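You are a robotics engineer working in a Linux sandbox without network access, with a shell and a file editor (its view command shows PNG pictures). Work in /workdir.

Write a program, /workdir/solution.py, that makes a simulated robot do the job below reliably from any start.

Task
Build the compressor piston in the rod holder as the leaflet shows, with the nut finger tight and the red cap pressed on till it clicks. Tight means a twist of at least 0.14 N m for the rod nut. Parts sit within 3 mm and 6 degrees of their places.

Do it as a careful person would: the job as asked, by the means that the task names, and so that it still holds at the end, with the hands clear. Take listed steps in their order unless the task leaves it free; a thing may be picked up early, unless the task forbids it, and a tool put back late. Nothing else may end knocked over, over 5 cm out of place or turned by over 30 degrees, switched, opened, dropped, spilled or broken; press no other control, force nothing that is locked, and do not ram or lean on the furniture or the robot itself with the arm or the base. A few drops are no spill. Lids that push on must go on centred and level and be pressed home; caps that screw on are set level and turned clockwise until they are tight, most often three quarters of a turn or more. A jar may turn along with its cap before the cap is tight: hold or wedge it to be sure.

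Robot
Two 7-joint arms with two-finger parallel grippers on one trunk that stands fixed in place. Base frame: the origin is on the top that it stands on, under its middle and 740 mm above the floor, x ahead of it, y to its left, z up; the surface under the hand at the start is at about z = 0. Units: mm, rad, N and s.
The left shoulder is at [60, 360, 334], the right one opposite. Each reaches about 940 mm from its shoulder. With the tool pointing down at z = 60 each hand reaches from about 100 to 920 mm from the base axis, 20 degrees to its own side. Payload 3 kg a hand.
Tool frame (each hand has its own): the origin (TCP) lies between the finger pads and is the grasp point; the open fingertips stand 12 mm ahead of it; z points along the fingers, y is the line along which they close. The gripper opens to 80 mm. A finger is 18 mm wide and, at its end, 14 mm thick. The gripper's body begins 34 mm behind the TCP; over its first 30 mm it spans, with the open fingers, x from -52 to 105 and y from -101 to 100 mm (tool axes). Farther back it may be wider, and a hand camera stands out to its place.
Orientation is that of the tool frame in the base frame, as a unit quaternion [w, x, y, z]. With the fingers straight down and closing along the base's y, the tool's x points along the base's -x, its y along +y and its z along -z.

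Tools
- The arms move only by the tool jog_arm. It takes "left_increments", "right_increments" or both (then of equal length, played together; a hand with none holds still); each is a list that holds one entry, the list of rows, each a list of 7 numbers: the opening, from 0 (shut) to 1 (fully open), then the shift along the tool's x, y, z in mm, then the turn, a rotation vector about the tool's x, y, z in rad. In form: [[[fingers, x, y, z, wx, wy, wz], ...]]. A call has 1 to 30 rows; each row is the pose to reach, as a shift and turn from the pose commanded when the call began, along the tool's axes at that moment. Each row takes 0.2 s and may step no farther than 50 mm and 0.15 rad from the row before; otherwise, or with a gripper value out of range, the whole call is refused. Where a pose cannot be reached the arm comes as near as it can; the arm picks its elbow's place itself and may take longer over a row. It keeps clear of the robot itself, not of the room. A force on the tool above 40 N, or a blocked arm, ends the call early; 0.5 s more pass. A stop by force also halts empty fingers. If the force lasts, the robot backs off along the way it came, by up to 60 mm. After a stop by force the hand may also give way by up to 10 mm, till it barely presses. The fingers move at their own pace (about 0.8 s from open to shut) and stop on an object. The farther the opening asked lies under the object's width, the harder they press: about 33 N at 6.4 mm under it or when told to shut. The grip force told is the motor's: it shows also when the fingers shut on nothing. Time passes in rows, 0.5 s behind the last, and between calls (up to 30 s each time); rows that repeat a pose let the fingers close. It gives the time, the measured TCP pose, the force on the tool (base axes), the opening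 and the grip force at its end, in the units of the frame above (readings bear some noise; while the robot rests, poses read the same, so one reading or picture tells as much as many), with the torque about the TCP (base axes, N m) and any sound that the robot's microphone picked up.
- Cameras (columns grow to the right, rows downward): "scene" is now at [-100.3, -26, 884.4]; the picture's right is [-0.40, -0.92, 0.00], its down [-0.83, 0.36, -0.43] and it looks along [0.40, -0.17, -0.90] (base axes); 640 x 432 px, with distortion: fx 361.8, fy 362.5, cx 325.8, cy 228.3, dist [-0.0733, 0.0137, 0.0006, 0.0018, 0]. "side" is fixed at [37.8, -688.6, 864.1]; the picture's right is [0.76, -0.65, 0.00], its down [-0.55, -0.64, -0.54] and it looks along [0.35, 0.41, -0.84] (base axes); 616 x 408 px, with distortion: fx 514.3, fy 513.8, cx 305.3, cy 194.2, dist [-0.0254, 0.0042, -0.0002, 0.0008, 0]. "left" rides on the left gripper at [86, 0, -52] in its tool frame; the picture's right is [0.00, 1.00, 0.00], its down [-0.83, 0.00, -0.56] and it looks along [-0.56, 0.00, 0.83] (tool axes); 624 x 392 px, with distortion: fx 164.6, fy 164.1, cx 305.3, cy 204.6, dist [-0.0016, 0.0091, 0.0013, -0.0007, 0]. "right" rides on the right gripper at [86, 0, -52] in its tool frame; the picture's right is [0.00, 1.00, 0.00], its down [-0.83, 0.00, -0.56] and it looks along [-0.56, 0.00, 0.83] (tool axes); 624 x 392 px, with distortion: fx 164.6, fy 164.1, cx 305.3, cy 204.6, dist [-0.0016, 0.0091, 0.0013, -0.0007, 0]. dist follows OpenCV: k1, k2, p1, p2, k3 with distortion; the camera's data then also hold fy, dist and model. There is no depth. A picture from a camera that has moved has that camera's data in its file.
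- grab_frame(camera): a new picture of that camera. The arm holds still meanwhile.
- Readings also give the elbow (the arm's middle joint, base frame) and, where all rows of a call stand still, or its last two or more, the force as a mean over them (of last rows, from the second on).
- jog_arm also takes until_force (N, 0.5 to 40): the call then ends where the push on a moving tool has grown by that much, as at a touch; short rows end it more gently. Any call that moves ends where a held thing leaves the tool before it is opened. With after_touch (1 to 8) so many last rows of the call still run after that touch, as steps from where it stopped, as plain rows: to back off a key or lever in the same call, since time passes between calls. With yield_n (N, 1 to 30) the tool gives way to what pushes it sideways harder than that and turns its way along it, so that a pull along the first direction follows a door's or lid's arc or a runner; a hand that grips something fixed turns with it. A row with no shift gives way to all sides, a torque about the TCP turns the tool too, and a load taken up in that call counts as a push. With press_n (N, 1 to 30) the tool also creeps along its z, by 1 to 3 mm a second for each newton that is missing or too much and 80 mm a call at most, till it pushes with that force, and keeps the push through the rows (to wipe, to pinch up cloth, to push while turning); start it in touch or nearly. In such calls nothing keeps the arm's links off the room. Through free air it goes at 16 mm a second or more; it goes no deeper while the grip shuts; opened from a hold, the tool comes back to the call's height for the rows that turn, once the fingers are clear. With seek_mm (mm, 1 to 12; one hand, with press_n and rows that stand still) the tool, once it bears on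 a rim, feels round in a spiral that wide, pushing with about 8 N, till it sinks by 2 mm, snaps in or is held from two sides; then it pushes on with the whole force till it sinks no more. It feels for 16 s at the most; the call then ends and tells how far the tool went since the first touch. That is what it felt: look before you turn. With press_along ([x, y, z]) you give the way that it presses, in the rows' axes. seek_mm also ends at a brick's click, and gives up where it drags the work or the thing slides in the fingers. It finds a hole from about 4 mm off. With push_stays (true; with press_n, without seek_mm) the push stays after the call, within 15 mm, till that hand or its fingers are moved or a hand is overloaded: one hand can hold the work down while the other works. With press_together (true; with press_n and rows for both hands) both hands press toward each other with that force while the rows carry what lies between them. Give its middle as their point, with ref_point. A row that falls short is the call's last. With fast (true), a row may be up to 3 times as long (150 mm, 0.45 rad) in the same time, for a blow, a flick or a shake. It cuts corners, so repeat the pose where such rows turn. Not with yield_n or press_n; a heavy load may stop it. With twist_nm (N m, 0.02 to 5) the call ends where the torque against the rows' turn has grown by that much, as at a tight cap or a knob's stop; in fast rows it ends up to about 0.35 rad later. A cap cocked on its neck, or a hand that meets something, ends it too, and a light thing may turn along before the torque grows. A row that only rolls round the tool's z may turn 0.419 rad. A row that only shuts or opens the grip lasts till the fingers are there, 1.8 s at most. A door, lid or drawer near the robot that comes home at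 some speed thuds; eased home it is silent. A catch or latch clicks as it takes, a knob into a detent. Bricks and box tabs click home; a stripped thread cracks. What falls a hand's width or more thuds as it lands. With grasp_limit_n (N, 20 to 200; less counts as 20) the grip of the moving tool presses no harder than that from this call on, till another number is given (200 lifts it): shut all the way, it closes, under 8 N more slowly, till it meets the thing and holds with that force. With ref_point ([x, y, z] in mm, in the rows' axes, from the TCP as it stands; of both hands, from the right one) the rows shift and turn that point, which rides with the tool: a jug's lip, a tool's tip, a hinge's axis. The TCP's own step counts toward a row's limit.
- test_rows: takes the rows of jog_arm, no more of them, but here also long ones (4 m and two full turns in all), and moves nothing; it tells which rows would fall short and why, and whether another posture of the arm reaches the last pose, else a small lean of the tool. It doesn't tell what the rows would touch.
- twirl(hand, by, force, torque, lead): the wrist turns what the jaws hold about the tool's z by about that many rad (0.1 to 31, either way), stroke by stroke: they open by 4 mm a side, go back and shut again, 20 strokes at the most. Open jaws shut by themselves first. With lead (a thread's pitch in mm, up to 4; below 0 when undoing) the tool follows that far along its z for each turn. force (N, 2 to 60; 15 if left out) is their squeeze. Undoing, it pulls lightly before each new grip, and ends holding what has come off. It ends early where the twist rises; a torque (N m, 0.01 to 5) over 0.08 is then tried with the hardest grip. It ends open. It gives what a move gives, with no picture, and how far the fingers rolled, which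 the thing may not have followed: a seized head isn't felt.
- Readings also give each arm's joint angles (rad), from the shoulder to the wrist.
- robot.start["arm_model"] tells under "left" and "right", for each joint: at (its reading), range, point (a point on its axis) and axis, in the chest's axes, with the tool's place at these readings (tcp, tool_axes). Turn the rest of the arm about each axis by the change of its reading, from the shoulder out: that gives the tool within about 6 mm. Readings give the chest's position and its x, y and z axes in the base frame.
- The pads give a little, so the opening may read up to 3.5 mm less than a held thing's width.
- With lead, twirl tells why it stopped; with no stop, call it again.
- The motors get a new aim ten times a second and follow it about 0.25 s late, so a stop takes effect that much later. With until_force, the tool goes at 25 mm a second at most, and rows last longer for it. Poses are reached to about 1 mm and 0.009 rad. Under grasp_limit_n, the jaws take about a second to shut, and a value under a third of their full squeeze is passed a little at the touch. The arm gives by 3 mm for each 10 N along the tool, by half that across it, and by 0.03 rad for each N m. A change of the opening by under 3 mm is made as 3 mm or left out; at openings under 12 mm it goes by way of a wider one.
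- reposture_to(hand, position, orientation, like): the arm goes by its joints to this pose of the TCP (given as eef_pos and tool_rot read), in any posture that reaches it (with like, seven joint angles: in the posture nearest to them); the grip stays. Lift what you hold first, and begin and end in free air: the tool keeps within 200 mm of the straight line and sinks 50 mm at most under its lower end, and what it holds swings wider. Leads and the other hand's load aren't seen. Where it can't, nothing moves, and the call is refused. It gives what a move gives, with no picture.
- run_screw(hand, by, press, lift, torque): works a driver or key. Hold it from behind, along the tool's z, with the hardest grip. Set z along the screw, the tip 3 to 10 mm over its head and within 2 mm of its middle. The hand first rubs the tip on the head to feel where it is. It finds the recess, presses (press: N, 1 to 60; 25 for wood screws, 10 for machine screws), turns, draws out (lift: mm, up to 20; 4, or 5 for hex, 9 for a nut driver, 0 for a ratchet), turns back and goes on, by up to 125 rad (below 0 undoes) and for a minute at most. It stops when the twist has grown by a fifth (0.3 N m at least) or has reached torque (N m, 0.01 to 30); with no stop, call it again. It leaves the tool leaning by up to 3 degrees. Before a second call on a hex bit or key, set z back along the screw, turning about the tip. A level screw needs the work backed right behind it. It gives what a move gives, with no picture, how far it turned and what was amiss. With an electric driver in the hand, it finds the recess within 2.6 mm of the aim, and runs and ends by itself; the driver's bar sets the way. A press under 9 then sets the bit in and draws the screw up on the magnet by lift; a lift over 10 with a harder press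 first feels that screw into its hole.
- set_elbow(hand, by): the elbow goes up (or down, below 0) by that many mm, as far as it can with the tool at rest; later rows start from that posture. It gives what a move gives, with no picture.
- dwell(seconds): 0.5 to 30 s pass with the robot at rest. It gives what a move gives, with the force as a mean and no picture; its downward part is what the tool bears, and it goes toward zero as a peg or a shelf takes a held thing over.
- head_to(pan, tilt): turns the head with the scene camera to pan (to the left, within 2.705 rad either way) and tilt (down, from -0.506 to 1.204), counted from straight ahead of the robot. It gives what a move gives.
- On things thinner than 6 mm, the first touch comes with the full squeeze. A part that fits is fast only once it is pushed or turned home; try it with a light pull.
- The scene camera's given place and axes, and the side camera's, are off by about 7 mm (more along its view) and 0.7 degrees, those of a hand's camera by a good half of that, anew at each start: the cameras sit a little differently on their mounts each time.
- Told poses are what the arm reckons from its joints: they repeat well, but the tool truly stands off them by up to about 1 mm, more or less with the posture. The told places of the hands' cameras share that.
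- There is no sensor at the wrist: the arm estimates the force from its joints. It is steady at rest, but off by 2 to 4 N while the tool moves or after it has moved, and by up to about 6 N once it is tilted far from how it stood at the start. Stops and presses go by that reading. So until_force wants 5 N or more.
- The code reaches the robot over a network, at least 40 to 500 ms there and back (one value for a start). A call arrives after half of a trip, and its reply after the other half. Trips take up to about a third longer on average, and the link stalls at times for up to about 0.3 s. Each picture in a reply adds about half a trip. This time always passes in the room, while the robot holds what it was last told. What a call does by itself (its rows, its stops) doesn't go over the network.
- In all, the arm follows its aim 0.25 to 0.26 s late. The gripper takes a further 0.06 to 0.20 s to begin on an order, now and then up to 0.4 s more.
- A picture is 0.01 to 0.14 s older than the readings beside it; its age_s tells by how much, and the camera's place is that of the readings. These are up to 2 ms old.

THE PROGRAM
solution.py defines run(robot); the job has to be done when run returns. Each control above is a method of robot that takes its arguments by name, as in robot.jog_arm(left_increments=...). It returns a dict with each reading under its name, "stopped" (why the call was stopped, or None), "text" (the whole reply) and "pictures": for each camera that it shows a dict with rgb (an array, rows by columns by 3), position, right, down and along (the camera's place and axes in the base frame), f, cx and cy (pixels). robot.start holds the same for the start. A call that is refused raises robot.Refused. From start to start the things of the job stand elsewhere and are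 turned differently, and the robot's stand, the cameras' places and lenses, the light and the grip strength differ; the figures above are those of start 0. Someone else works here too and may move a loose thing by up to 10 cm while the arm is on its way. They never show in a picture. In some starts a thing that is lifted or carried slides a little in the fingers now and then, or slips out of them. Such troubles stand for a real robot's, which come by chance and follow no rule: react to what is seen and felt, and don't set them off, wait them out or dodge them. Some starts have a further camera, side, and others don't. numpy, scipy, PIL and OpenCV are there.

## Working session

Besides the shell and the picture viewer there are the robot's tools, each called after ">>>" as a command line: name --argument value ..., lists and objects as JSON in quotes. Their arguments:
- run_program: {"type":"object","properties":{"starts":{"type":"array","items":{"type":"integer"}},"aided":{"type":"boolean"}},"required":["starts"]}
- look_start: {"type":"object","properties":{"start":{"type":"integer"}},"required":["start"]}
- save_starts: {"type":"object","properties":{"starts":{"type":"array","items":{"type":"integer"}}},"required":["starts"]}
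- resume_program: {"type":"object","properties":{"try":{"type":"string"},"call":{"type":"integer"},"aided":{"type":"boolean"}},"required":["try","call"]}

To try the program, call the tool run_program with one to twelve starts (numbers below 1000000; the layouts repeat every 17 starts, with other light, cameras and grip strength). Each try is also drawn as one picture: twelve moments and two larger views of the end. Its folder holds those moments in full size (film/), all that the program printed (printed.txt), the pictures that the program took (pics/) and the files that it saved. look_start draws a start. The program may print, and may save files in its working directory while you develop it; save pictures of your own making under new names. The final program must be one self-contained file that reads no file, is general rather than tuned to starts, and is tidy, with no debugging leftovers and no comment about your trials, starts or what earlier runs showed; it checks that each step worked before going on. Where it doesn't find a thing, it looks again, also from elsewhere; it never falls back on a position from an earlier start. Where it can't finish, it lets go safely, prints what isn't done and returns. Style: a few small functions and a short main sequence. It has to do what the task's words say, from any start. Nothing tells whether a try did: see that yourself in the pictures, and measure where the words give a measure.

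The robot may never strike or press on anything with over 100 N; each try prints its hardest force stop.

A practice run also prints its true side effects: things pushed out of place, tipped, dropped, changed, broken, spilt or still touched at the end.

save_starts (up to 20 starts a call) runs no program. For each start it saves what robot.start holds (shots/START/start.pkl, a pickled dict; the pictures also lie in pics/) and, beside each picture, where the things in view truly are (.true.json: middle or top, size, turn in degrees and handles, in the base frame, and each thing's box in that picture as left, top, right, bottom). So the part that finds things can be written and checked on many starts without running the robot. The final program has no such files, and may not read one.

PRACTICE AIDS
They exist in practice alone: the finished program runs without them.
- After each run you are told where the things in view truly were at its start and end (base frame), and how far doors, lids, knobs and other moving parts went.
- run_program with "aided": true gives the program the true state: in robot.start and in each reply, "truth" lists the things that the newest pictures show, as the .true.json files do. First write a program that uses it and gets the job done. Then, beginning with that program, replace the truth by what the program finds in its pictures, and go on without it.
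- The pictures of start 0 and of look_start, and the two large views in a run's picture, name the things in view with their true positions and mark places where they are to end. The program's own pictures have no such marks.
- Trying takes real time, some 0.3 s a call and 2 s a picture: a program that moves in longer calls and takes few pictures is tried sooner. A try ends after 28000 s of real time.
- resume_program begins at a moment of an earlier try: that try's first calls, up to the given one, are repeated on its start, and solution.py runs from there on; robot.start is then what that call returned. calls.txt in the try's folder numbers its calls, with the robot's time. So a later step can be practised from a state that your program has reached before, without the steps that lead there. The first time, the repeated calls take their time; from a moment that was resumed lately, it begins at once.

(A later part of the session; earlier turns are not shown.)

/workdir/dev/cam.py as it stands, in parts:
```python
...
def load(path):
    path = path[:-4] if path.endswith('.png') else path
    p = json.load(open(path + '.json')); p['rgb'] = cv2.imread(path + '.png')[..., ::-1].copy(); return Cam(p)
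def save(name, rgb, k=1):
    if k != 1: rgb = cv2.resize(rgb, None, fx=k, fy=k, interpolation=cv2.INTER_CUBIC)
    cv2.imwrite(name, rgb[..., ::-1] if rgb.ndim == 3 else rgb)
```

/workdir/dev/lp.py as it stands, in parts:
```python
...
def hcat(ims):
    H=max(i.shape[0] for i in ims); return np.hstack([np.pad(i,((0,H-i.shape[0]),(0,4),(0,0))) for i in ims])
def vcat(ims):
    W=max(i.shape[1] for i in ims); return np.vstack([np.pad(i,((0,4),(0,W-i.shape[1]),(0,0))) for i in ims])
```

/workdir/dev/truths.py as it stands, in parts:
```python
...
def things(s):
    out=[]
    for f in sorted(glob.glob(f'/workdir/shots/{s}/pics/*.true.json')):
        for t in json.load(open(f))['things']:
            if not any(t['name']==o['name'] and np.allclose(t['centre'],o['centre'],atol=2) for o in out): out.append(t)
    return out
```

```bash
cd /workdir; cat dev/s3_motion.py; cat dev/shim.py; cat dev/x2.py
```

```text
# ---------------------------------------------------------------- the arm

SHOULDERS = {'left': np.array([60.0, 360, 334]), 'right': np.array([60.0, -360, 334])}
SIGNS = {'left': np.array([-1, 1, -1, 1, -1, 1, -1]), 'right': np.ones(7)}
LINKS = np.array([(0, 0, 0), (0, 0, 0), (0, 0, 316), (82.5, 0, 0), (-82.5, 0, 384), (0, 0, 0), (-88, 0, 207)])
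LOWEST = np.array([-2.862, -1.727, -2.862, 0.105, -2.862, -0.575, -3.647])
HIGHEST = np.array([2.862, 1.727, 2.862, 3.036, 2.862, 3.124, 2.076])
HOME = np.array([0.2, -0.35, 0, 2.2, 0, 1.3, -0.2])
BALLS = np.array(  # the arm as spheres: link, x, y, z, radius
    [(0, 0, 0, -290, 80), (0, 0, 0, -200, 65), (0, 0, -20, -130, 60), (0, 0, -60, -60, 58), (0, 0, -65, 0, 62),
     (1, 0, 65, 0, 62), (1, 0, 55, 70, 58), (1, 0, 0, 140, 60), (2, 0, 0, -100, 60), (2, 40, 35, -45, 58),
     (2, 82.5, 55, 0, 58), (3, 0, -55, 0, 58), (3, -45, -35, 50, 58), (3, -82.5, 0, 110, 60), (4, 0, 0, -220, 60),
     (4, 0, 45, -160, 45), (4, 0, 80, -110, 36), (4, 0, 85, -60, 36), (4, 0, 75, 0, 54), (5, 0, 0, 0, 54),
     (5, -45, 0, 0, 50), (5, -88, 0, -35, 48), (5, -88, 0, 25, 47), (6, 0, 0, -140, 46), (6, -42, -42, -140, 30),
     (6, 0, 0, -105, 34), (6, -40, 0, -66, 21), (6, 92, 0, -64, 21)]
    + [(6, 0, y, z, 26) for y in range(-81, 82, 27) for z in (-56, -95)])
MAST = np.c_[np.linspace((10, 0, 0), (-100, 0, 885), 12), np.full(12, 60)]
CARRY = 255  # height of the tool from which a held part clears the rod


def frames(side, joints):
    """Origin and axes of each link; the last is the tool."""
    joints = joints * SIGNS[side]
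    origin, axes, found = SHOULDERS[side], np.eye(3), []
    for k, link in enumerate(LINKS):
        origin = origin + axes @ link
        axes = axes @ turn(1 if k % 2 else 2, joints[..., k])
        found.append((origin, axes))
    return found


def spheres(side, joints, balls):
    links = frames(side, joints)
    return np.stack([links[int(b[0])][0] + links[int(b[0])][1] @ b[1:4] for b in balls], -2)


def follow(side, joints, paths):
    """The joint angles with which the arm follows each path, and by how much it falls short."""
    joints, trail, short = np.tile(joints, (len(paths), 1)), [], 0
    for poses in np.swapaxes(paths, 0, 1):
        for _ in range(2):
            links = frames(side, joints)
            tool, axes = links[-1]
            twist = Rotation.from_matrix(attitude(poses[:, 3], poses[:, 4]) @ axes.transpose(0, 2, 1)).as_rotvec()
            error = np.c_[(poses[:, :3] - tool) / 300, twist]
            pivots = [a[:, :, 1 if k % 2 else 2] * SIGNS[side][k] for k, (_, a) in enumerate(links)]
            jacobian = np.stack([np.c_[np.cross(a, tool - o) / 300, a] for a, (o, _) in zip(pivots, links)], -1)
            weights = np.linalg.solve(jacobian @ jacobian.transpose(0, 2, 1) + 1e-4 * np.eye(6), error[..., None])
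            joints = joints + np.clip((weights * jacobian).sum(1), -0.5, 0.5)
        trail.append(joints)
        short = np.maximum(short, np.linalg.norm(error, axis=1))
    return np.stack(trail, 1), short


class Arm:
    def __init__(self, robot, side):
        self.robot, self.side, self.opening, self.pose = robot, side, 80.0, np.zeros(5)
        self.other = 'left' if side == 'right' else 'right'
        self.read(robot.start)

    def read(self, reply, trust=1.0):
        """Take in a reply, and draw the pose believed to be commanded toward the measured one."""
        self.reply = reply
        self.position = np.array(reply[self.side + '_eef_pos'])
        self.axes = Rotation.from_quat(np.roll(reply[self.side + '_tool_rot'], -1)).as_matrix()
        self.joints = np.array(reply[self.side + '_joint angles'])
        self.width = reply[self.side + '_gripper_width']
        if trust < 1:
            place, axes = self.pose[:3], attitude(*self.pose[3:])
            twist = Rotation.from_matrix(self.axes @ axes.T).as_rotvec()
            self.aim = place + trust * (self.position - place), Rotation.from_rotvec(trust * twist).as_matrix() @ axes
        else:
            yaw = self.pose[3] + wrap(np.arctan2(-self.axes[0, 1], self.axes[1, 1]) - self.pose[3])
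            lean = np.arctan2(-self.axes[:2, 2] @ heading(yaw), -self.axes[2, 2])
            self.pose, self.aim = np.r_[self.position, yaw, lean], (self.position, self.axes)

    def path(self, corners, step, swing):
        """Poses from corner to corner, on arcs round the shoulder; works on many routes at once."""
        corners, shoulder = np.array(corners, float), SHOULDERS[self.side][:2]
        x, y = np.moveaxis(corners[..., :2] - shoulder, -1, 0)
        corners[..., 0], corners[..., 1] = np.hypot(x, y), np.unwrap(np.arctan2(y, x))
        legs = []
        for a, b in zip(np.moveaxis(corners, -2, 0), np.moveaxis(corners, -2, 0)[1:]):
            change = np.moveaxis(b - a, -1, 0)
            length = np.linalg.norm([change[0], change[1] * np.maximum(a, b)[..., 0], change[2]], axis=0)
            count = int(max(length.max() / step, np.hypot(*change[3:]).max() / swing)) + 1
            legs.append(np.linspace(a, b, count + 1, axis=-2)[..., 1:, :])
        poses = np.concatenate(legs, -2)
        poses[..., :2] = shoulder + poses[..., :1] * np.moveaxis(heading(poses[..., 1]), 0, -1)
        return poses

    def rows(self, poses):
        place, axes = self.aim
        turns = Rotation.from_matrix(axes.T @ attitude(poses[:, 3], poses[:, 4])).as_rotvec()
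        rows = np.c_[np.full(len(poses), self.opening / 80), (poses[:, :3] - place) @ axes, turns]
        return {self.side + '_increments': [rows.tolist()]}

    def move(self, *corners, step=40, **options):
        """Go through these poses; tell why the arm stopped before the last, or None."""
        poses = self.path([self.pose, *corners], step, 0.125)
        poses = np.r_[poses, poses[-1:]]
        for part in np.array_split(poses, len(poses) // 24 + 1):
            reply = self.robot.jog_arm(**self.rows(part), **options)
            self.pose = part[-1]
            short = np.linalg.norm(reply[self.side + '_eef_pos'] - self.pose[:3]) > 8
            if reply['stopped'] or short:
                self.read(reply)
                return reply['stopped'] or 'it fell short'
            self.read(reply, 0.3)
        return None

    def grip(self, opening):
        self.opening = opening
        self.move(self.pose)

    def rise(self, z=CARRY, step=40):
        return self.move(at_height(self.pose, z), step=step) if self.pose[2] < z - 1 else None

    def strain(self, routes, blocks):
        """How near each route comes to the joints' limits, the robot and the room; infinite if it is barred."""
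        joints, short = follow(self.side, self.joints, self.path(routes, 70, 0.25))
        slack = np.minimum(joints - LOWEST, HIGHEST - joints).min(-1)
        cost = np.full(len(routes), np.inf)
        able = (short < 0.02) & (slack.min(1) > 0.06)
        if not able.any():
            return cost
        joints, slack = joints[able], slack[able]
        fingers = [(6, x, side * (self.opening / 2 + 7), z, 8) for side in (-1, 1) for x in (-4, 4) for z in (6, -15)]
        balls = np.r_[BALLS, fingers]
        centres, radii = spheres(self.side, joints, balls), balls[:, 4]
        room = np.min([(distance_to(block, centres[:, :, 8:]) - radii[8:]).min((1, 2)) for block in blocks], 0)
        others = np.c_[spheres(self.other, np.array(self.reply[self.other + '_joint angles']), BALLS), BALLS[:, 4] + 20]
        fixed = np.r_[MAST, others[:12]]
        gaps = [(np.linalg.norm(centres[:, :, 8:] - b[:3], axis=-1) - radii[8:] - b[3]).min((1, 2)) for b in fixed]
        gaps += [(np.linalg.norm(centres[:, :, 18:] - centres[:, :, k:k + 1], axis=-1) - radii[18:] - radii[k]).min((1, 2))
                 for k in range(8)]
        robot = np.min(gaps + [centres[:, :, 8:23, 2].min((1, 2)) - 130], 0)
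        lack = np.maximum(0, [2 - room / 12, 1 - robot / 50, 1 - slack.min(1) / 0.4, 1 - slack[:, -1] / 0.7])
        travel = np.abs(np.diff(joints, axis=1)).sum((1, 2)) + 2 * np.abs(joints[:, -1, 2])
        cost[able] = np.where((room > 1) & (robot > 10), (lack ** 2).sum(0) + 0.03 * travel, np.inf)
        return cost

    def reaches(self, route):
        poses = self.path(route, 70, 0.25)
        poses = poses[np.unique(np.linspace(0, len(poses) - 1, 30).round().astype(int))]
        return 'every row is in reach' in self.robot.test_rows(**self.rows(poses))['text']

    def go_home(self):
        """Unwind the arm, high over the table."""
        self.rise(400)
        place, axes = frames(self.side, HOME)[-1]
        orientation = np.roll(Rotation.from_matrix(axes).as_quat(), 1)
        self.read(self.robot.reposture_to(hand=self.side, position=place.tolist(), orientation=orientation.tolist(),
                                          like=HOME.tolist()))

    def approach(self, choices, blocks, penalties=0.0):
        """Cross over to the first pose of the best of these routes, and return that route; None if all are barred."""
        if self.rise():
            raise Trouble('the hand could not be raised')
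        for unwound in (False, True):
            routes = []
            for choice in np.array(choices):
                swing = wrap(choice[0, 3] - self.pose[3])
                for way in (swing, swing - np.copysign(2 * np.pi, swing)):
                    goals = choice + [0, 0, 0, self.pose[3] + way - choice[0, 3], 0]
                    for z in (CARRY, CARRY + 100):
                        ends = np.array([self.pose, goals[0]])
                        routes.append([self.pose, *at_height(ends, np.maximum(ends[:, 2], z)), *goals])
            routes = np.array(routes)
            cost = self.strain(routes, blocks) + np.repeat(penalties + np.zeros(len(choices)), 4)
            for best in np.argsort(cost)[:6]:
                if cost[best] < (np.inf if unwound else 3) and self.reaches(routes[best]):
                    return None if self.move(*routes[best, 1:4]) else routes[best, 3:]
            if not unwound:
                self.go_home()
        return None




# ---- development only: logs every call and keeps every picture
import pickle as _pickle, traceback as _tb, time as _time
class _Log:
    def __init__(s, robot):
        s.robot = robot; s.start = robot.start; s.Refused = robot.Refused; s.n = 0; s.f = open('log.txt', 'w'); s.last = robot.start
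        _pickle.dump({k: v for k, v in robot.start.items()}, open('start.pkl', 'wb'))
    def __getattr__(s, name):
        def call(**kw):
            s.n += 1
            side = kw.get('hand') or (kw.get('camera') if kw.get('camera') in ('left', 'right') else 'left' if 'left_increments' in kw else 'right')
            extra = {k: (np.round(v, 2).tolist() if isinstance(v, (list, float)) else v) for k, v in kw.items() if 'incr' not in k and k not in ('position', 'orientation', 'hand')}
            who = '/'.join(f.name for f in _tb.extract_stack()[:-1] if 'solution' in f.filename and f.name not in ('run', 'move', '<listcomp>', '<lambda>', '_run'))
            try: r = getattr(s.robot, name)(**kw)
            except s.Refused as e:
                s.n -= 1
                print('REFUSED', name, side, extra, e, file=s.f, flush=True); raise
            if name == 'grab_frame':
                l = s.last
                _pickle.dump(dict(pic=r['pictures'][kw['camera']], p=np.array(l[side + '_eef_pos']), R=Rotation.from_quat(np.roll(l[side + '_tool_rot'], -1)).as_matrix(), w=l[side + '_gripper_width'], truth=r.get('truth'), who=who), open('p%03d.pkl' % s.n, 'wb'))
                print(s.n, 'PIC', who, file=s.f, flush=True)
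            elif 'time' in r and side + '_eef_pos' in r:
                s.last = r
                known = ('time', 'left_', 'right_', 'chest', 'head', 'left joints', 'right joints', 'stops so', 'stopped in')
                rest = [l for l in r['text'].split('\n') if not l.startswith(known)]
                print(s.n, name, side[0], who, 't', r['time'], 'p', r[side + '_eef_pos'], 'w', r[side + '_gripper_width'], 'F', r[side + '_ft_force'],
                      'q', np.round(r[side + '_joint angles'], 2).tolist(), extra or '', ' | '.join(rest), file=s.f, flush=True)
            elif 'every row is in reach' not in r['text']: print(s.n, name, extra, r['text'][:300], file=s.f, flush=True)
            return r
        return call
_run = run
def note(*a):
    print(*[np.round(x, 2).tolist() if isinstance(x, (np.ndarray, float, np.floating)) else x for x in a], file=_LOG.f, flush=True)
def run(robot):
    global _LOG
    _LOG = _Log(robot); t = _time.process_time()
    _run(_LOG)
    print('robot time', _LOG.last['time'], 'calls', _LOG.n, 'cpu', round(_time.process_time() - t))
def park(arm):
    shoulder = SHOULDERS[arm.side]
    outward = np.sign(shoulder[1])
    arm.rise(430)
    arm.move(pose_at(shoulder[:2] + 420 * heading(-0.3 * outward), 430, 0),
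             pose_at(shoulder[:2] + 440 * heading(outward), 430, 0.8 * outward))
EYE = (86, 0, -52); SLANT = np.radians(41); G = (-8, 0, 11)
YAWS = np.radians(np.arange(-180, 180, 15))
def run(robot):
    scene = Picture(robot.start['pictures']['scene'], np.zeros(6))
    sc, w = Plan([scene], 0).oblong('holder', 110, 60, np.radians([-120, -90, -60, 0]))
    side = 'right' if w[1] < 0 else 'left'; note('scene', sc, w)
    arm = Arm(robot, side); idle = Arm(robot, arm.other); mount = np.zeros(6)
    look = lambda: Picture(robot.grab_frame(camera=side)['pictures'][side], mount)
    park(idle); arm.rise(400)
    wall = Block(1000, 0, 450, 0, 0, 300, 2000); ps = []
    for dy in (210, 0, -210)[::1 if side == 'left' else -1]:
        arm.approach([[pose_at((340, w[1] + dy), 430, a, 0.35, EYE)] for a in YAWS], [wall, Block(580, 0, 270, 0, 0, 140, 2000)], YAWS ** 2)
        ps.append(look())
    pl = Plan(ps, w[1])
    _, h = pl.oblong('holder', 110, 60, np.arange(-np.pi, 0, 0.06)); sr, r = pl.oblong('cream', 158, 64, np.arange(-np.pi, 0, 0.06)); sl, l = pl.oblong('cream', 420, 30, np.arange(-2.1, -1, 0.03), True)
    note('holder', h, 'rack', sr, r, 'leaflet', sl, l)
    back = heading(l[3] + np.pi / 2)
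    blocks = [wall, Block(*h[:2], 45, 0, h[3], 55, 30), Block(*r[:2], 36, 0, r[3], 80, 32), Block(*(r[:2] - 55 * heading(r[3])), 195, 20)]
    blocks += [Block(*(l[:2] + back * (d + 85)), (d + 25) * 1.8, 0, l[3], 215, 105) for d in range(0, 150, 25)]
    for yaw, lean, du, dv, z in ((0, SLANT, -30, 0, 170), (-1.5, SLANT, 30, 60, 260), (1.5, SLANT, -30, -40, 170), (0, 0, -140, 0, 150)):
        got = arm.approach([[pose_at(h[:2] + turn(2, a)[:2, :2] @ (du, dv), z, a, lean, EYE)] for a in YAWS], blocks, 2 * wrap(YAWS - yaw) ** 2)
        note('calib', got); look()
    rod = r[:2] - 55 * heading(r[3]); a = r[3] + np.pi / 2
    for xy, z in ((rod - 40 * heading(a), 215), (r[:2] + 25 * heading(r[3]), 62)):
        arm.opening = 40
        got = arm.approach([[pose_at(xy, z, b)] for b in (a, a + np.pi)], blocks, [0, 1]); note('rack', got); look()
    arm.opening = 80
    for k, a, b in (('plate', 9, 25), ('rider band', 23, 28), ('scraper ring', 22, 28), ('sealing ring', 22, 28), ('nut', 5, 10), ('cap', 0, 9)):
        for xy, v in pl.rounds(k, a, b)[:6 if k == 'plate' else 1]:
            lean, z, pt = (0, 50, (0, 0, 0)) if k == 'nut' else (SLANT, 55, G)
            got = arm.approach([[pose_at(xy, z, a, lean, pt)] for a in YAWS], blocks); note(k, xy, got); look()
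            if k == 'plate' and got is not None:
                arm.move(got[0] + np.r_[-35 * heading(got[0, 3]), 0, 0, 0]); look()
    arm.rise()
```

```bash
cd /workdir; cat dev/lib.py dev/fake.py dev/ds.py dev/truths.py dev/dims.py dev/py; cat dev/x1.py; ls runs | tail -30
```

```text
import pickle, glob, time
for _f in ('s1_geom','s2_vision','s3_motion'): exec(compile(open(f'/workdir/dev/{_f}.py').read(),_f,'exec'))
from cam import save
from lp import hcat, vcat
np.set_printoptions(precision=2,suppress=True,linewidth=200)
def P(path, mount=None):
    d=pickle.load(open(path,'rb')); p=Picture(d['pic'], np.zeros(6) if mount is None else mount); p.info=d; return p
def overlay(p, items, k=4, pad=12, box=None):
    """items: (shape, where)"""
    px=[p.project(placed(p.edges_of(sh,w),w)) for sh,w in items]; a=np.concatenate(px).ravel()
    x0,x1,y0,y1=box or (max(0,int(a.real.min())-pad),min(624,int(a.real.max())+pad),max(0,int(a.imag.min())-pad),min(392,int(a.imag.max())+pad))
    im=cv2.resize(p.data['rgb'][y0:y1,x0:x1],None,fx=k,fy=k,interpolation=cv2.INTER_CUBIC)
    for (sh,w),e in zip(items,px):
        st=p.match(placed(p.edges_of(sh,w),w),0)[3]
        for z,s in zip(e.mean(1),st):
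            if abs(z)<2000: cv2.circle(im,(int(((z.real-x0+.5)*k-.5)*8),int(((z.imag-y0+.5)*k-.5)*8)),9,(0,255,0) if s>0.4 else (255,0,0),-1,cv2.LINE_AA,3)
    return im[::-1,::-1].copy()
"""kinematic stand-in for the robot, for trying the planner offline"""
import pickle
exec(open('/workdir/dev/s1_geom.py').read()); exec(open('/workdir/dev/s3_motion.py').read())
class Fake:
    class Refused(Exception): pass
    def __init__(s, start):
        st = pickle.load(open(f'/workdir/shots/{start}/start.pkl', 'rb')); s.q = {k: np.array(st[k + '_joint angles']) for k in ('left', 'right')}
        s.t = 0; s.homes = 0; s.start = s.reply(); s.st = st
    def reply(s):
        r = dict(stopped=None, text='every row is in reach', time=s.t)
        for k, q in s.q.items():
            p, R = frames(k, q)[-1]
            r.update({k + '_eef_pos': p.tolist(), k + '_tool_rot': np.roll(Rotation.from_matrix(R).as_quat(), 1).tolist(), k + '_joint angles': q.tolist(), k + '_gripper_width': 80})
        return r
    def test_rows(s, **kw): return s.reply()
    def reposture_to(s, hand, like, **kw): s.q[hand] = np.array(like); s.t += 5; s.homes += 1; return s.reply()
    def jog_arm(s, **kw):
        k = 'left' if 'left_increments' in kw else 'right'; rows = np.array(kw[k + '_increments'][0]); p, R = frames(k, s.q[k])[-1]
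        assert len(rows) <= 30
        d = np.diff(np.r_[np.zeros((1, 3)), rows[:, 1:4]], axis=0); assert np.linalg.norm(d, axis=1).max() < 50
        P = p + rows[:, 1:4] @ R.T; Rs = R @ Rotation.from_rotvec(rows[:, 4:]).as_matrix()
        yaw = np.arctan2(-Rs[:, 0, 1], Rs[:, 1, 1]); lean = np.arctan2(-(Rs[:, :2, 2] * heading(yaw).T).sum(1), -Rs[:, 2, 2])
        q, short = follow(k, s.q[k], np.c_[P, yaw, lean][None]); s.q[k] = q[0, -1]; s.t += 0.2 * len(rows) + 0.8
        return s.reply()
from dims import *
from truths import things
def load21(s):
    fs=sorted(glob.glob(f'/workdir/runs/021_start{s}/p0*.pkl')); m=np.zeros(6); ps=[P(f,m) for f in fs]
    pl=Plan(ps[:3],ps[1].origin[1]); _,h=pl.oblong('holder',110,60,np.arange(-2,-1,0.06))
    f=fit(ps[:7],SHAPES['holder'],h,[10,10,0,.05,0],14,MS)
    T=things(s%17)
    for p in ps:
        for t in p.info['truth'] or []:
            if not any(t['name']==o['name'] and np.allclose(t['centre'],o['centre'],atol=2) for o in T): T.append(t)
    return ps,m,f,T
PL=['bottom plate','ring carrier','band carrier','top plate']
NAME={'rod nut':'nut','thread cap':'cap'}
import json,glob,numpy as np
def things(s):
    out=[]
    for f in sorted(glob.glob(f'/workdir/shots/{s}/pics/*.true.json')):
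        for t in json.load(open(f))['things']:
            if not any(t['name']==o['name'] and np.allclose(t['centre'],o['centre'],atol=2) for o in out): out.append(t)
    return out
from lib import *
def bundle(items, mount, x0, sd, ms=np.zeros(6), spans=(3,1,0,0,0)):
    """items(x) -> list of (pictures, shape, where); shapes must keep their topology. Edges are re-derived per evaluation by linear response."""
    x=np.array(x0,float); sd=np.array(sd,float); m0=mount.copy(); free=ms>0
    for span in spans:
        data=[]
        for k,(ps,sh,w) in enumerate(items(x)):
            for p in ps:
                w=np.array(w,float); eye=(p.origin-w[:3])@turn(1,w[4])@turn(2,w[3]); e=visible_edges(sh,eye); pts=placed(e,w); f=p.match(pts,span); mid=pts.mean(1); J=[]
                for i in range(len(x)):
                    y=x.copy(); y[i]+=1e-3*min(1,sd[i]); _,sh2,w2=items(y)[k]; w2=np.array(w2,float); e2=placed(visible_edges(sh2,eye),w2).mean(1)
                    n=np.linalg.norm(mid[:,None]-e2[None],axis=-1).argmin(1); d=(e2[n]-mid)/(y[i]-x[i]); d[np.linalg.norm(e2[n]-mid,axis=1)>0.05]=0; J.append(d)
                data.append((p,mid,np.stack(J,-1),f))
        def mis(v):
            m=m0.copy(); m[free]+=v[len(x):]*ms[free]; y=x0+v[:len(x)]*sd
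            return np.concatenate([((p.project(mid+J@(y-x),m)-f[0])/f[1]).real*f[2]/0.4 for p,mid,J,f in data]+[v])
        v=least_squares(mis,np.r_[(x-x0)/sd,(mount-m0)[free]/ms[free]],loss='soft_l1').x
        x=x0+v[:len(x)]*sd; mount[free]=m0[free]+v[len(x):]*ms[free]
    return x
MS=np.array([4,4,4,.01,.01,.01])
#!/bin/bash
PYTHONPATH=$PYTHONPATH:/workdir/dev exec python "$@"
def park(arm):
    shoulder = SHOULDERS[arm.side]
    outward = np.sign(shoulder[1])
    arm.rise(430)
    arm.move(pose_at(shoulder[:2] + 420 * heading(-0.3 * outward), 430, 0),
             pose_at(shoulder[:2] + 440 * heading(outward), 430, 0.8 * outward))

def run(robot):
    side = 'right' if robot.start['left_eef_pos'][1] < 250 else 'left'
    arm = Arm(robot, side); idle = Arm(robot, arm.other)
    robot.grab_frame(camera='scene')
    park(idle); arm.rise(400)
    y0 = -180 if side == 'right' else 225
    blocks = [Block(1000, 0, 450, 0, 0, 300, 2000), Block(580, 0, 270, 0, 0, 140, 2000)]
    for dy in (350, 175, 0, -175, -350)[::1 if side == 'left' else -1]:
        yaws = np.radians(np.arange(-60, 61, 15))
        r = arm.approach([[pose_at((340, y0 + dy), 430, a, 0.35, (86, 0, -52))] for a in yaws], blocks, 0.3 * yaws ** 2)
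        note('route', r)
        robot.grab_frame(camera=side)
    robot.grab_frame(camera='scene')
011_start0
012_start0
013_start0
014_start0
015_start0
016_start0
017_start0
018_start0
019_start17
019_start18
019_start19
019_start20
019_start21
019_start22
019_start23
019_start24
019_start25
019_start26
019_start27
019_start28
020_start29
020_start30
020_start31
020_start32
020_start33
021_start34
021_start35
021_start41
021_start42
021_start50
```

View /workdir/start0/pics/000_scene.png

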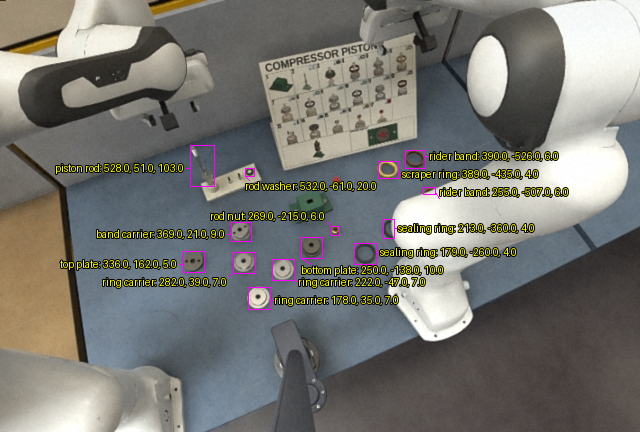

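```bash
cd /workdir; cat > /tmp/a.py <<'E'
from truths import things
import numpy as np, collections
ab={'piston rod':'ROD','rod holder':'H','bottom plate':'bp','ring carrier':'rc','band carrier':'bc','top plate':'tp','rider band':'rb','scraper ring':'sc','sealing ring':'se','rod nut':'nut','thread cap':'cap','rod washer':'w','dowel pin':'pin'}
for s in range(17):
    T=things(s)
    print(s,' '.join(f"{ab.get(t['name'],t['name'])}({t['centre'][0]:.0f},{t['centre'][1]:.0f})" for t in sorted(T,key=lambda t:t['name'])))
print(things(0)[0], things(0)[1])
E
dev/py /tmp/a.py; ls runs/009_start0 runs/011_start0 runs/013_start0| head -120 | tr '\n' ' '
```

```text
0 bc(369,21) bp(250,-138) pin(529,1) pin(531,-29) ROD(528,51) rb(255,-507) rb(390,-526) rc(222,-47) rc(178,35) rc(282,39) nut(269,-215) w(532,-61) sc(389,-435) se(179,-260) se(213,-360) tp(336,162)
1 bc(384,335) bp(251,248) pin(505,360) pin(519,334) ROD(481,404) rb(142,-72) rb(350,-76) rc(291,350) rc(303,433) rc(212,501) nut(357,138) w(534,306) sc(406,19) se(203,141) se(231,21) tp(306,511)
2 bc(358,406) bp(380,328) pin(543,405) pin(555,378) ROD(523,451) rb(206,-77) rb(354,-129) rc(241,226) rc(176,441) rc(222,529) nut(344,64) w(569,348) sc(326,-24) se(284,139) se(153,35) tp(337,564)
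3 bc(350,423) bp(429,334) pin(554,296) pin(543,268) ROD(573,342) rb(176,-87) rb(259,-76) rc(213,223) rc(278,309) rc(202,545) nut(393,136) w(531,238) sc(355,27) se(207,143) se(211,11) tp(463,513)
4 bc(400,453) bp(381,336) pin(494,370) pin(488,341) ROD(505,419) rb(259,-97) rb(368,-97) rc(289,313) rc(245,399) rc(182,544) nut(330,117) w(481,310) sc(396,20) se(201,202) se(211,30) tp(298,500)
5 bc(324,33) bp(218,-186) pin(512,-19) pin(508,-48) ROD(518,31) rb(234,-510) rb(414,-497) rc(186,-47) rc(248,27) rc(213,122) nut(388,-272) w(504,-80) sc(335,-392) se(215,-302) se(213,-426) tp(407,136)
6 bc(314,410) bp(320,329) pin(438,431) pin(431,402) ROD(450,479) rb(160,-48) rb(302,-78) rc(228,220) rc(232,378) rc(232,568) nut(387,125) w(424,370) sc(343,42) se(234,94) se(260,9) tp(326,505)
7 bc(415,469) bp(347,352) pin(474,309) pin(465,281) ROD(490,357) rb(200,-101) rb(329,-85) rc(169,271) rc(187,366) rc(178,483) nut(268,156) w(455,250) sc(366,12) se(183,170) se(271,18) tp(343,561)
8 bc(319,382) bp(257,240) pin(470,339) pin(467,309) ROD(474,389) rb(151,-23) rb(259,-103) rc(178,219) rc(222,389) rc(125,466) nut(260,116) w(464,277) sc(368,-7) se(180,107) se(260,23) tp(390,506)
9 bc(362,334) bp(278,261) pin(507,428) pin(499,399) ROD(520,476) rb(257,-71) rb(404,-102) rc(177,213) rc(210,396) rc(150,504) nut(407,132) w(491,368) sc(361,0) se(206,131) se(210,39) tp(331,431)
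10 bc(431,448) bp(356,344) pin(496,305) pin(491,275) ROD(504,354) rb(146,-23) rb(258,-102) rc(233,335) rc(261,429) rc(169,505) nut(249,109) w(486,244) sc(335,39) se(248,219) se(256,46) tp(277,530)
11 bc(400,343) bp(270,205) leaflet(571,-89) ROD(518,338) rb(220,-76) rb(355,-126) rc(190,221) rc(261,422) rc(369,427) nut(301,116) w(555,233) sc(378,-17) se(182,119) se(241,19) cap(353,122) tp(277,520)
12 bc(318,375) bp(258,259) pin(434,395) pin(445,367) ROD(416,442) rb(150,-8) rb(341,-111) rc(170,260) rc(185,430) rc(217,531) nut(469,231) w(457,337) sc(381,-2) se(225,135) se(255,9) tp(314,493)
13 bc(351,429) bp(313,344) pin(456,394) pin(458,364) ROD(453,444) rb(148,-66) rb(274,-114) rc(265,200) rc(204,337) rc(208,452) nut(336,85) w(460,332) sc(359,-6) se(165,234) se(198,109) tp(231,538)
14 bc(338,9) bp(231,-169) pin(485,26) pin(483,-4) ROD(488,76) rb(222,-479) rb(396,-490) rc(243,-68) rc(136,-66) rc(212,50) nut(294,-225) w(481,-36) sc(397,-393) se(192,-260) se(300,-370) tp(306,146)
15 bc(431,452) bp(401,328) pin(499,296) pin(502,266) ROD(494,346) rb(164,-68) rb(274,-97) rc(212,251) rc(238,412) rc(222,556) nut(363,75) w(505,234) sc(430,-3) se(205,160) se(176,36) tp(338,511)
16 bc(405,427) bp(368,343) pin(505,290) pin(501,261) ROD(513,340) rb(145,-30) rb(337,-96) rc(226,244) rc(276,393) nut(305,167) w(495,229) sc(389,12) se(263,97) se(176,92) cap(363,97) tp(330,538)
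{'name': 'piston rod', 'centre': [528.0, 51.0, 103.0], 'size': [30.0, 30.0, 185.0], 'yaw': -88.0, 'tilt': 0, 'foot_top_z': [10.0, 195.0], 'box': [298, 150, 314, 196]} {'name': 'bottom plate', 'centre': [250.0, -138.0, 10.0], 'size': [54.0, 54.0, 20.0], 'yaw': -68.0, 'tilt': 0, 'foot_top_z': [0.0, 20.0]}
runs/009_start0: calls.txt film film.png log.txt p1_above.pkl p1_done.pkl p1_down.pkl p1_held.pkl p1_open.pkl p1_over.pkl p1_side.pkl p2_above.pkl p2_done.pkl p2_down.pkl p2_held.pkl p2_open.pkl p2_over.pkl p2_side.pkl p3_above.pkl p3_done.pkl p3_down.pkl p3_held.pkl p3_open.pkl p3_over.pkl p3_side.pkl p4_above.pkl p4_done.pkl p4_down.pkl p4_held.pkl p4_open.pkl p4_over.pkl p4_side.pkl pics printed.txt solution.py  runs/011_start0: calls.txt film film.png log.txt p10_above.pkl p10_done.pkl p10_down.pkl p10_held.pkl p10_open.pkl p10_over.pkl p10_side.pkl p7_above.pkl p7_done.pkl p7_down.pkl p7_held.pkl p7_open.pkl p7_over.pkl p7_side.pkl p8_above.pkl p8_done.pkl p8_down.pkl p8_down2.pkl p8_held.pkl p8_open.pkl p8_over.pkl p8_side.pkl p9_above.pkl p9_done.pkl p9_down.pkl p9_held.pkl p9_open.pkl p9_over.pkl p9_side.pkl pics pin1_above.pkl pin1_done.pkl pin1_down.pkl pin1_held.pkl pin1_open.pkl pin1_over.pkl pin2_above.pkl pin2_done.pkl pin2_down.pkl pin2_held.pkl pin2_open.pkl pin2_over.pkl printed.txt solution.py  runs/013_start0: calls.txt film film.png log.txt nut0_above.pkl nut0_held.pkl nut0_open.pkl nut_above.pkl nut_down.pkl nut_held.pkl nut_open.pkl nut_over.pkl p11_above.pkl p11_done.pkl p11_down.pkl p11_down2.pkl p11_held.pkl p11_open.pkl p11_over.pkl p11_side.pkl pics printed.txt solution.py wash_above.pkl wash_done.pkl wash_down.pkl wash_held.pkl wash_open.pkl wash_over.pkl 
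```

```bash
cd /workdir; cat dev/e3lib.py | head -120; cat dev/e3.py
```

```text
def find(A, name, near, low=False):
    c = [t for t in A.last['truth'] if t['name'] == name and (not low or t['centre'][2] < 35)]
    return min(c, key=lambda t: np.hypot(*(np.array(t['centre'][:2]) - near))) if c else None
def gp(A): return (A.p + A.R @ G).round(1)
def tpick(A, name, tag, x, y, z, yaw, **kw):
    R = ori(yaw, TILT)
    posture(A, at(x, y, 240, R), [R]); A.go(grip=1)
    for i in range(6):
        A.go(at(x, y, 55, R), grip=1, hold=1); A.pic(tag + '_above')
        t = find(A, name, (x, y), True); d = np.hypot(t['centre'][0] - x, t['centre'][1] - y); x, y = t['centre'][:2]
        if d > 5: print('   moved', t['centre'], t['tilt']); continue
        A.go(at(x, y, z, R), step=15, hold=1); A.pic(tag + '_open'); print(tag, 'pick G', gp(A))
        t = find(A, name, (x, y), True)
        if np.hypot(t['centre'][0] - x, t['centre'][1] - y) > 3: continue
        A.go(grip=0, **kw); r = A.go(at(x, y, 40, R), step=10, hold=1); A.pic(tag + '_held'); print('   w', A.w, 'G', gp(A), find(A, name, (x, y))['centre'])
        if r['stopped']: continue
        r = A.go(at(x, y, 240, R), step=25)
        if not r['stopped']: return t
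        print('   lost at', gp(A))
def tplace(A, name, tag, zg, z, yaw, X=360, Y=-180, off=(0, 0)):
    """zg: grip height above the part's bottom; z: bottom's goal"""
    R = ori(yaw, TILT); u = rz(np.radians(yaw))[:2, 0]
    posture(A, at(X, Y, 240, R), [R])
    A.go(at(X + 38 * u[0], Y + 38 * u[1], 200 + zg, R), hold=1); A.pic(tag + '_side')
    A.go(at(X, Y, 200 + zg, R), hold=1); A.pic(tag + '_over'); t = find(A, name, (X, Y)); print('   over', t['centre'], t['tilt'], t['yaw'], 'G', gp(A), 'w', A.w)
    X += off[0]; Y += off[1]
    A.go(at(X, Y, 200 + zg, R))
    def seek():
        d = (A.cR.T @ [0, 0, -1]).tolist()
        r = A.robot.jog_arm(**{A.side + '_increments': [[[0, 0, 0, 0, 0, 0, 0]] * 3]}, press_n=6, seek_mm=4, press_along=d); A.take(r); A.cp, A.cR = A.p.copy(), A.R.copy()
        print('   seek', gp(A), A.F, r['stopped']); return gp(A)[:2]
    r = A.go(at(X, Y, 183 + zg, R), step=2, until_force=6); print('   enter', gp(A), A.F)
    if r['stopped']: X, Y = seek()
    r = A.go(at(X, Y, z + zg - 3, R), step=6, until_force=8); print('   down', gp(A), A.F); A.pic(tag + '_down'); t = find(A, name, (X, Y)); print('   ', t and (t['centre'], t['tilt']))
    if gp(A)[2] > z + zg + 2:
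        seek(); A.pic(tag + '_down2'); t = find(A, name, (X, Y)); print('   ', t and (t['centre'], t['tilt']))
    A.go(grip=1); A.go(at(X, Y, 195, R), hold=1); A.pic(tag + '_done'); t = find(A, name, (X, Y)); print('   done', t and (t['centre'], t['foot_top_z'], t['tilt'], t['yaw']))
    A.go(at(X, Y, 240, R))
def vpick(A, name, tag, x, y, z, yaw, dx=0, grip=0.4, **kw):
    R = ori(yaw, 0); o = R @ [dx, 0, 0]
    posture(A, np.array([x, y, 240]) - o, [R]); A.go(grip=grip)
    for i in range(4):
        A.go(np.array([x, y, z + 30]) - o, grip=grip, hold=1); A.pic(tag + '_above')
        t = find(A, name, (x, y), True); d = np.hypot(t['centre'][0] - x, t['centre'][1] - y); x, y = t['centre'][:2]
        if d > 5: print('   moved', t['centre'], t['tilt']); continue
        A.go(np.array([x, y, z]) - o, step=10, hold=1); A.pic(tag + '_open'); print(tag, 'pick', A.p)
        t = find(A, name, (x, y), True)
        if np.hypot(t['centre'][0] - x, t['centre'][1] - y) > 3: continue
        A.go(grip=0, **kw); r = A.go(np.array([x, y, z + 40]) - o, step=8, hold=1); A.pic(tag + '_held'); t = find(A, name, (x, y)); print('   w', A.w, A.p, t['centre'], t['tilt'])
        if r['stopped']: continue
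        r = A.go(np.array([x, y, 240]) - o, step=25)
        if not r['stopped']: return t
        print('   lost at', A.p)
def vseek(A, n=6, mm=3):
    r = A.robot.jog_arm(**{A.side + '_increments': [[[0, 0, 0, 0, 0, 0, 0]] * 3]}, press_n=n, seek_mm=mm); A.take(r); A.cp, A.cR = A.p.copy(), A.R.copy()
    print('   seek', A.p, A.F, r['stopped'])
def show(A, name, tag, X=360, Y=-180):
    A.pic(tag); c = [t for t in A.last['truth'] if t['name'] == name and np.hypot(t['centre'][0] - X, t['centre'][1] - Y) < 30]
    print('  ', tag, A.p, A.F, 'w', A.w, [(t['centre'], t['foot_top_z'], t['tilt'], t['yaw']) for t in c])
def pin(A, tag, x, y, s, off):
    vpick(A, 'dowel pin', tag, x, y, 35.5, -90, dx=-3.5, grip=0.25)
    R = ori(-90 * s, 0); h = np.array([360 + off[0], -180 + off[1] + s * 20.5, 0])
    posture(A, h + [0, 0, 240], [R])
    A.go(h + [0, 0, 188], hold=1); show(A, 'dowel pin', tag + '_over')
    r = A.go(h + [0, 0, 168], step=2, until_force=5); show(A, 'dowel pin', tag + '_down')
    if A.p[2] > 176: vseek(A); show(A, 'dowel pin', tag + '_down2')
    A.go(grip=0.2); A.go(A.cp + [0, 0, 20], step=10); show(A, 'dowel pin', tag + '_done'); A.go(h + [0, 0, 240])
def tw(A, **kw):
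    r = A.robot.twirl(hand=A.side, **kw); A.take(r); A.cp, A.cR = A.p.copy(), A.R.copy()
    print('twirl', kw, 't', r['time'], A.p, A.F, A.T, 'w', A.w, 'q7', r[A.side + '_joint angles'][6], r['stopped'], [l for l in r['text'].split('\n') if not l.startswith(('time', 'left_', 'right_', 'chest', 'head', 'left joints', 'right joints'))], [k for k in r if not k.startswith(('left_', 'right_'))])
def rest(r): return [l for l in r['text'].split('\n') if not l.startswith(('time', 'left_', 'right_', 'chest', 'head', 'left joints', 'right joints', 'stops so', 'stopped in'))], [k for k in r if not k.startswith(('left_', 'right_'))]
def run(robot):
    robot = Log(robot)
    B, A = Arm(robot, 'left'), Arm(robot, 'right'); h = np.array([360, -180, 0])
    B.go([360, 100, 380], ori(0, 0)); B.go([330, 640, 380], ori(45, 0)); A.take(B.r)
    R = ori(-70, TILT); A.go(at(411, -281, 300, R), R)
    tpick(A, 'thread cap', 'cap', 411, -281, 5, -70)
    R = ori(40, TILT); A.go(at(360, -180, 240, R), R); A.go(at(360, -180, 205, R), hold=1); show(A, 'thread cap', 'cap_over')
    for f in (5, 10, 15, 20, 28):
        r = A.go(at(360, -180, 175, R), step=1.5, until_force=f); show(A, 'thread cap', 'cap_down%d' % f); print(gp(A), rest(r))
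    r = A.go(at(360, -180, 200, R), step=1.5, until_force=6); show(A, 'thread cap', 'cap_pull'); print(gp(A), rest(r))
    A.go(grip=0.5); A.go(at(360, -180, 240, R)); show(A, 'thread cap', 'cap_done')
```

```bash
cd /workdir; cat > /tmp/a.py <<'E'
from lib import *
ims=[]
for f in ('009_start0/p1_open','009_start0/p1_held','009_start0/p1_side','009_start0/p2_side','009_start0/p3_side','009_start0/p3_done','011_start0/p9_side','011_start0/p10_done'):
    d=pickle.load(open(f'/workdir/runs/{f}.pkl','rb'))
    im=d['pic']['rgb'][::-1,::-1][20:330,190:450]
    ims.append(cv2.resize(im,None,fx=1.5,fy=1.5,interpolation=cv2.INTER_CUBIC))
print(d.keys())
save('/workdir/v/a.png',vcat([hcat(ims[:4]),hcat(ims[4:])]))
E
dev/py /tmp/a.py; grep -n "def save" -A4 dev/cam.py
```

```text
dict_keys(['pic', 'p', 'R', 'w', 'truth'])
31:def save(name, rgb, k=1):
32-    if k != 1: rgb = cv2.resize(rgb, None, fx=k, fy=k, interpolation=cv2.INTER_CUBIC)
33-    cv2.imwrite(name, rgb[..., ::-1] if rgb.ndim == 3 else rgb)
```

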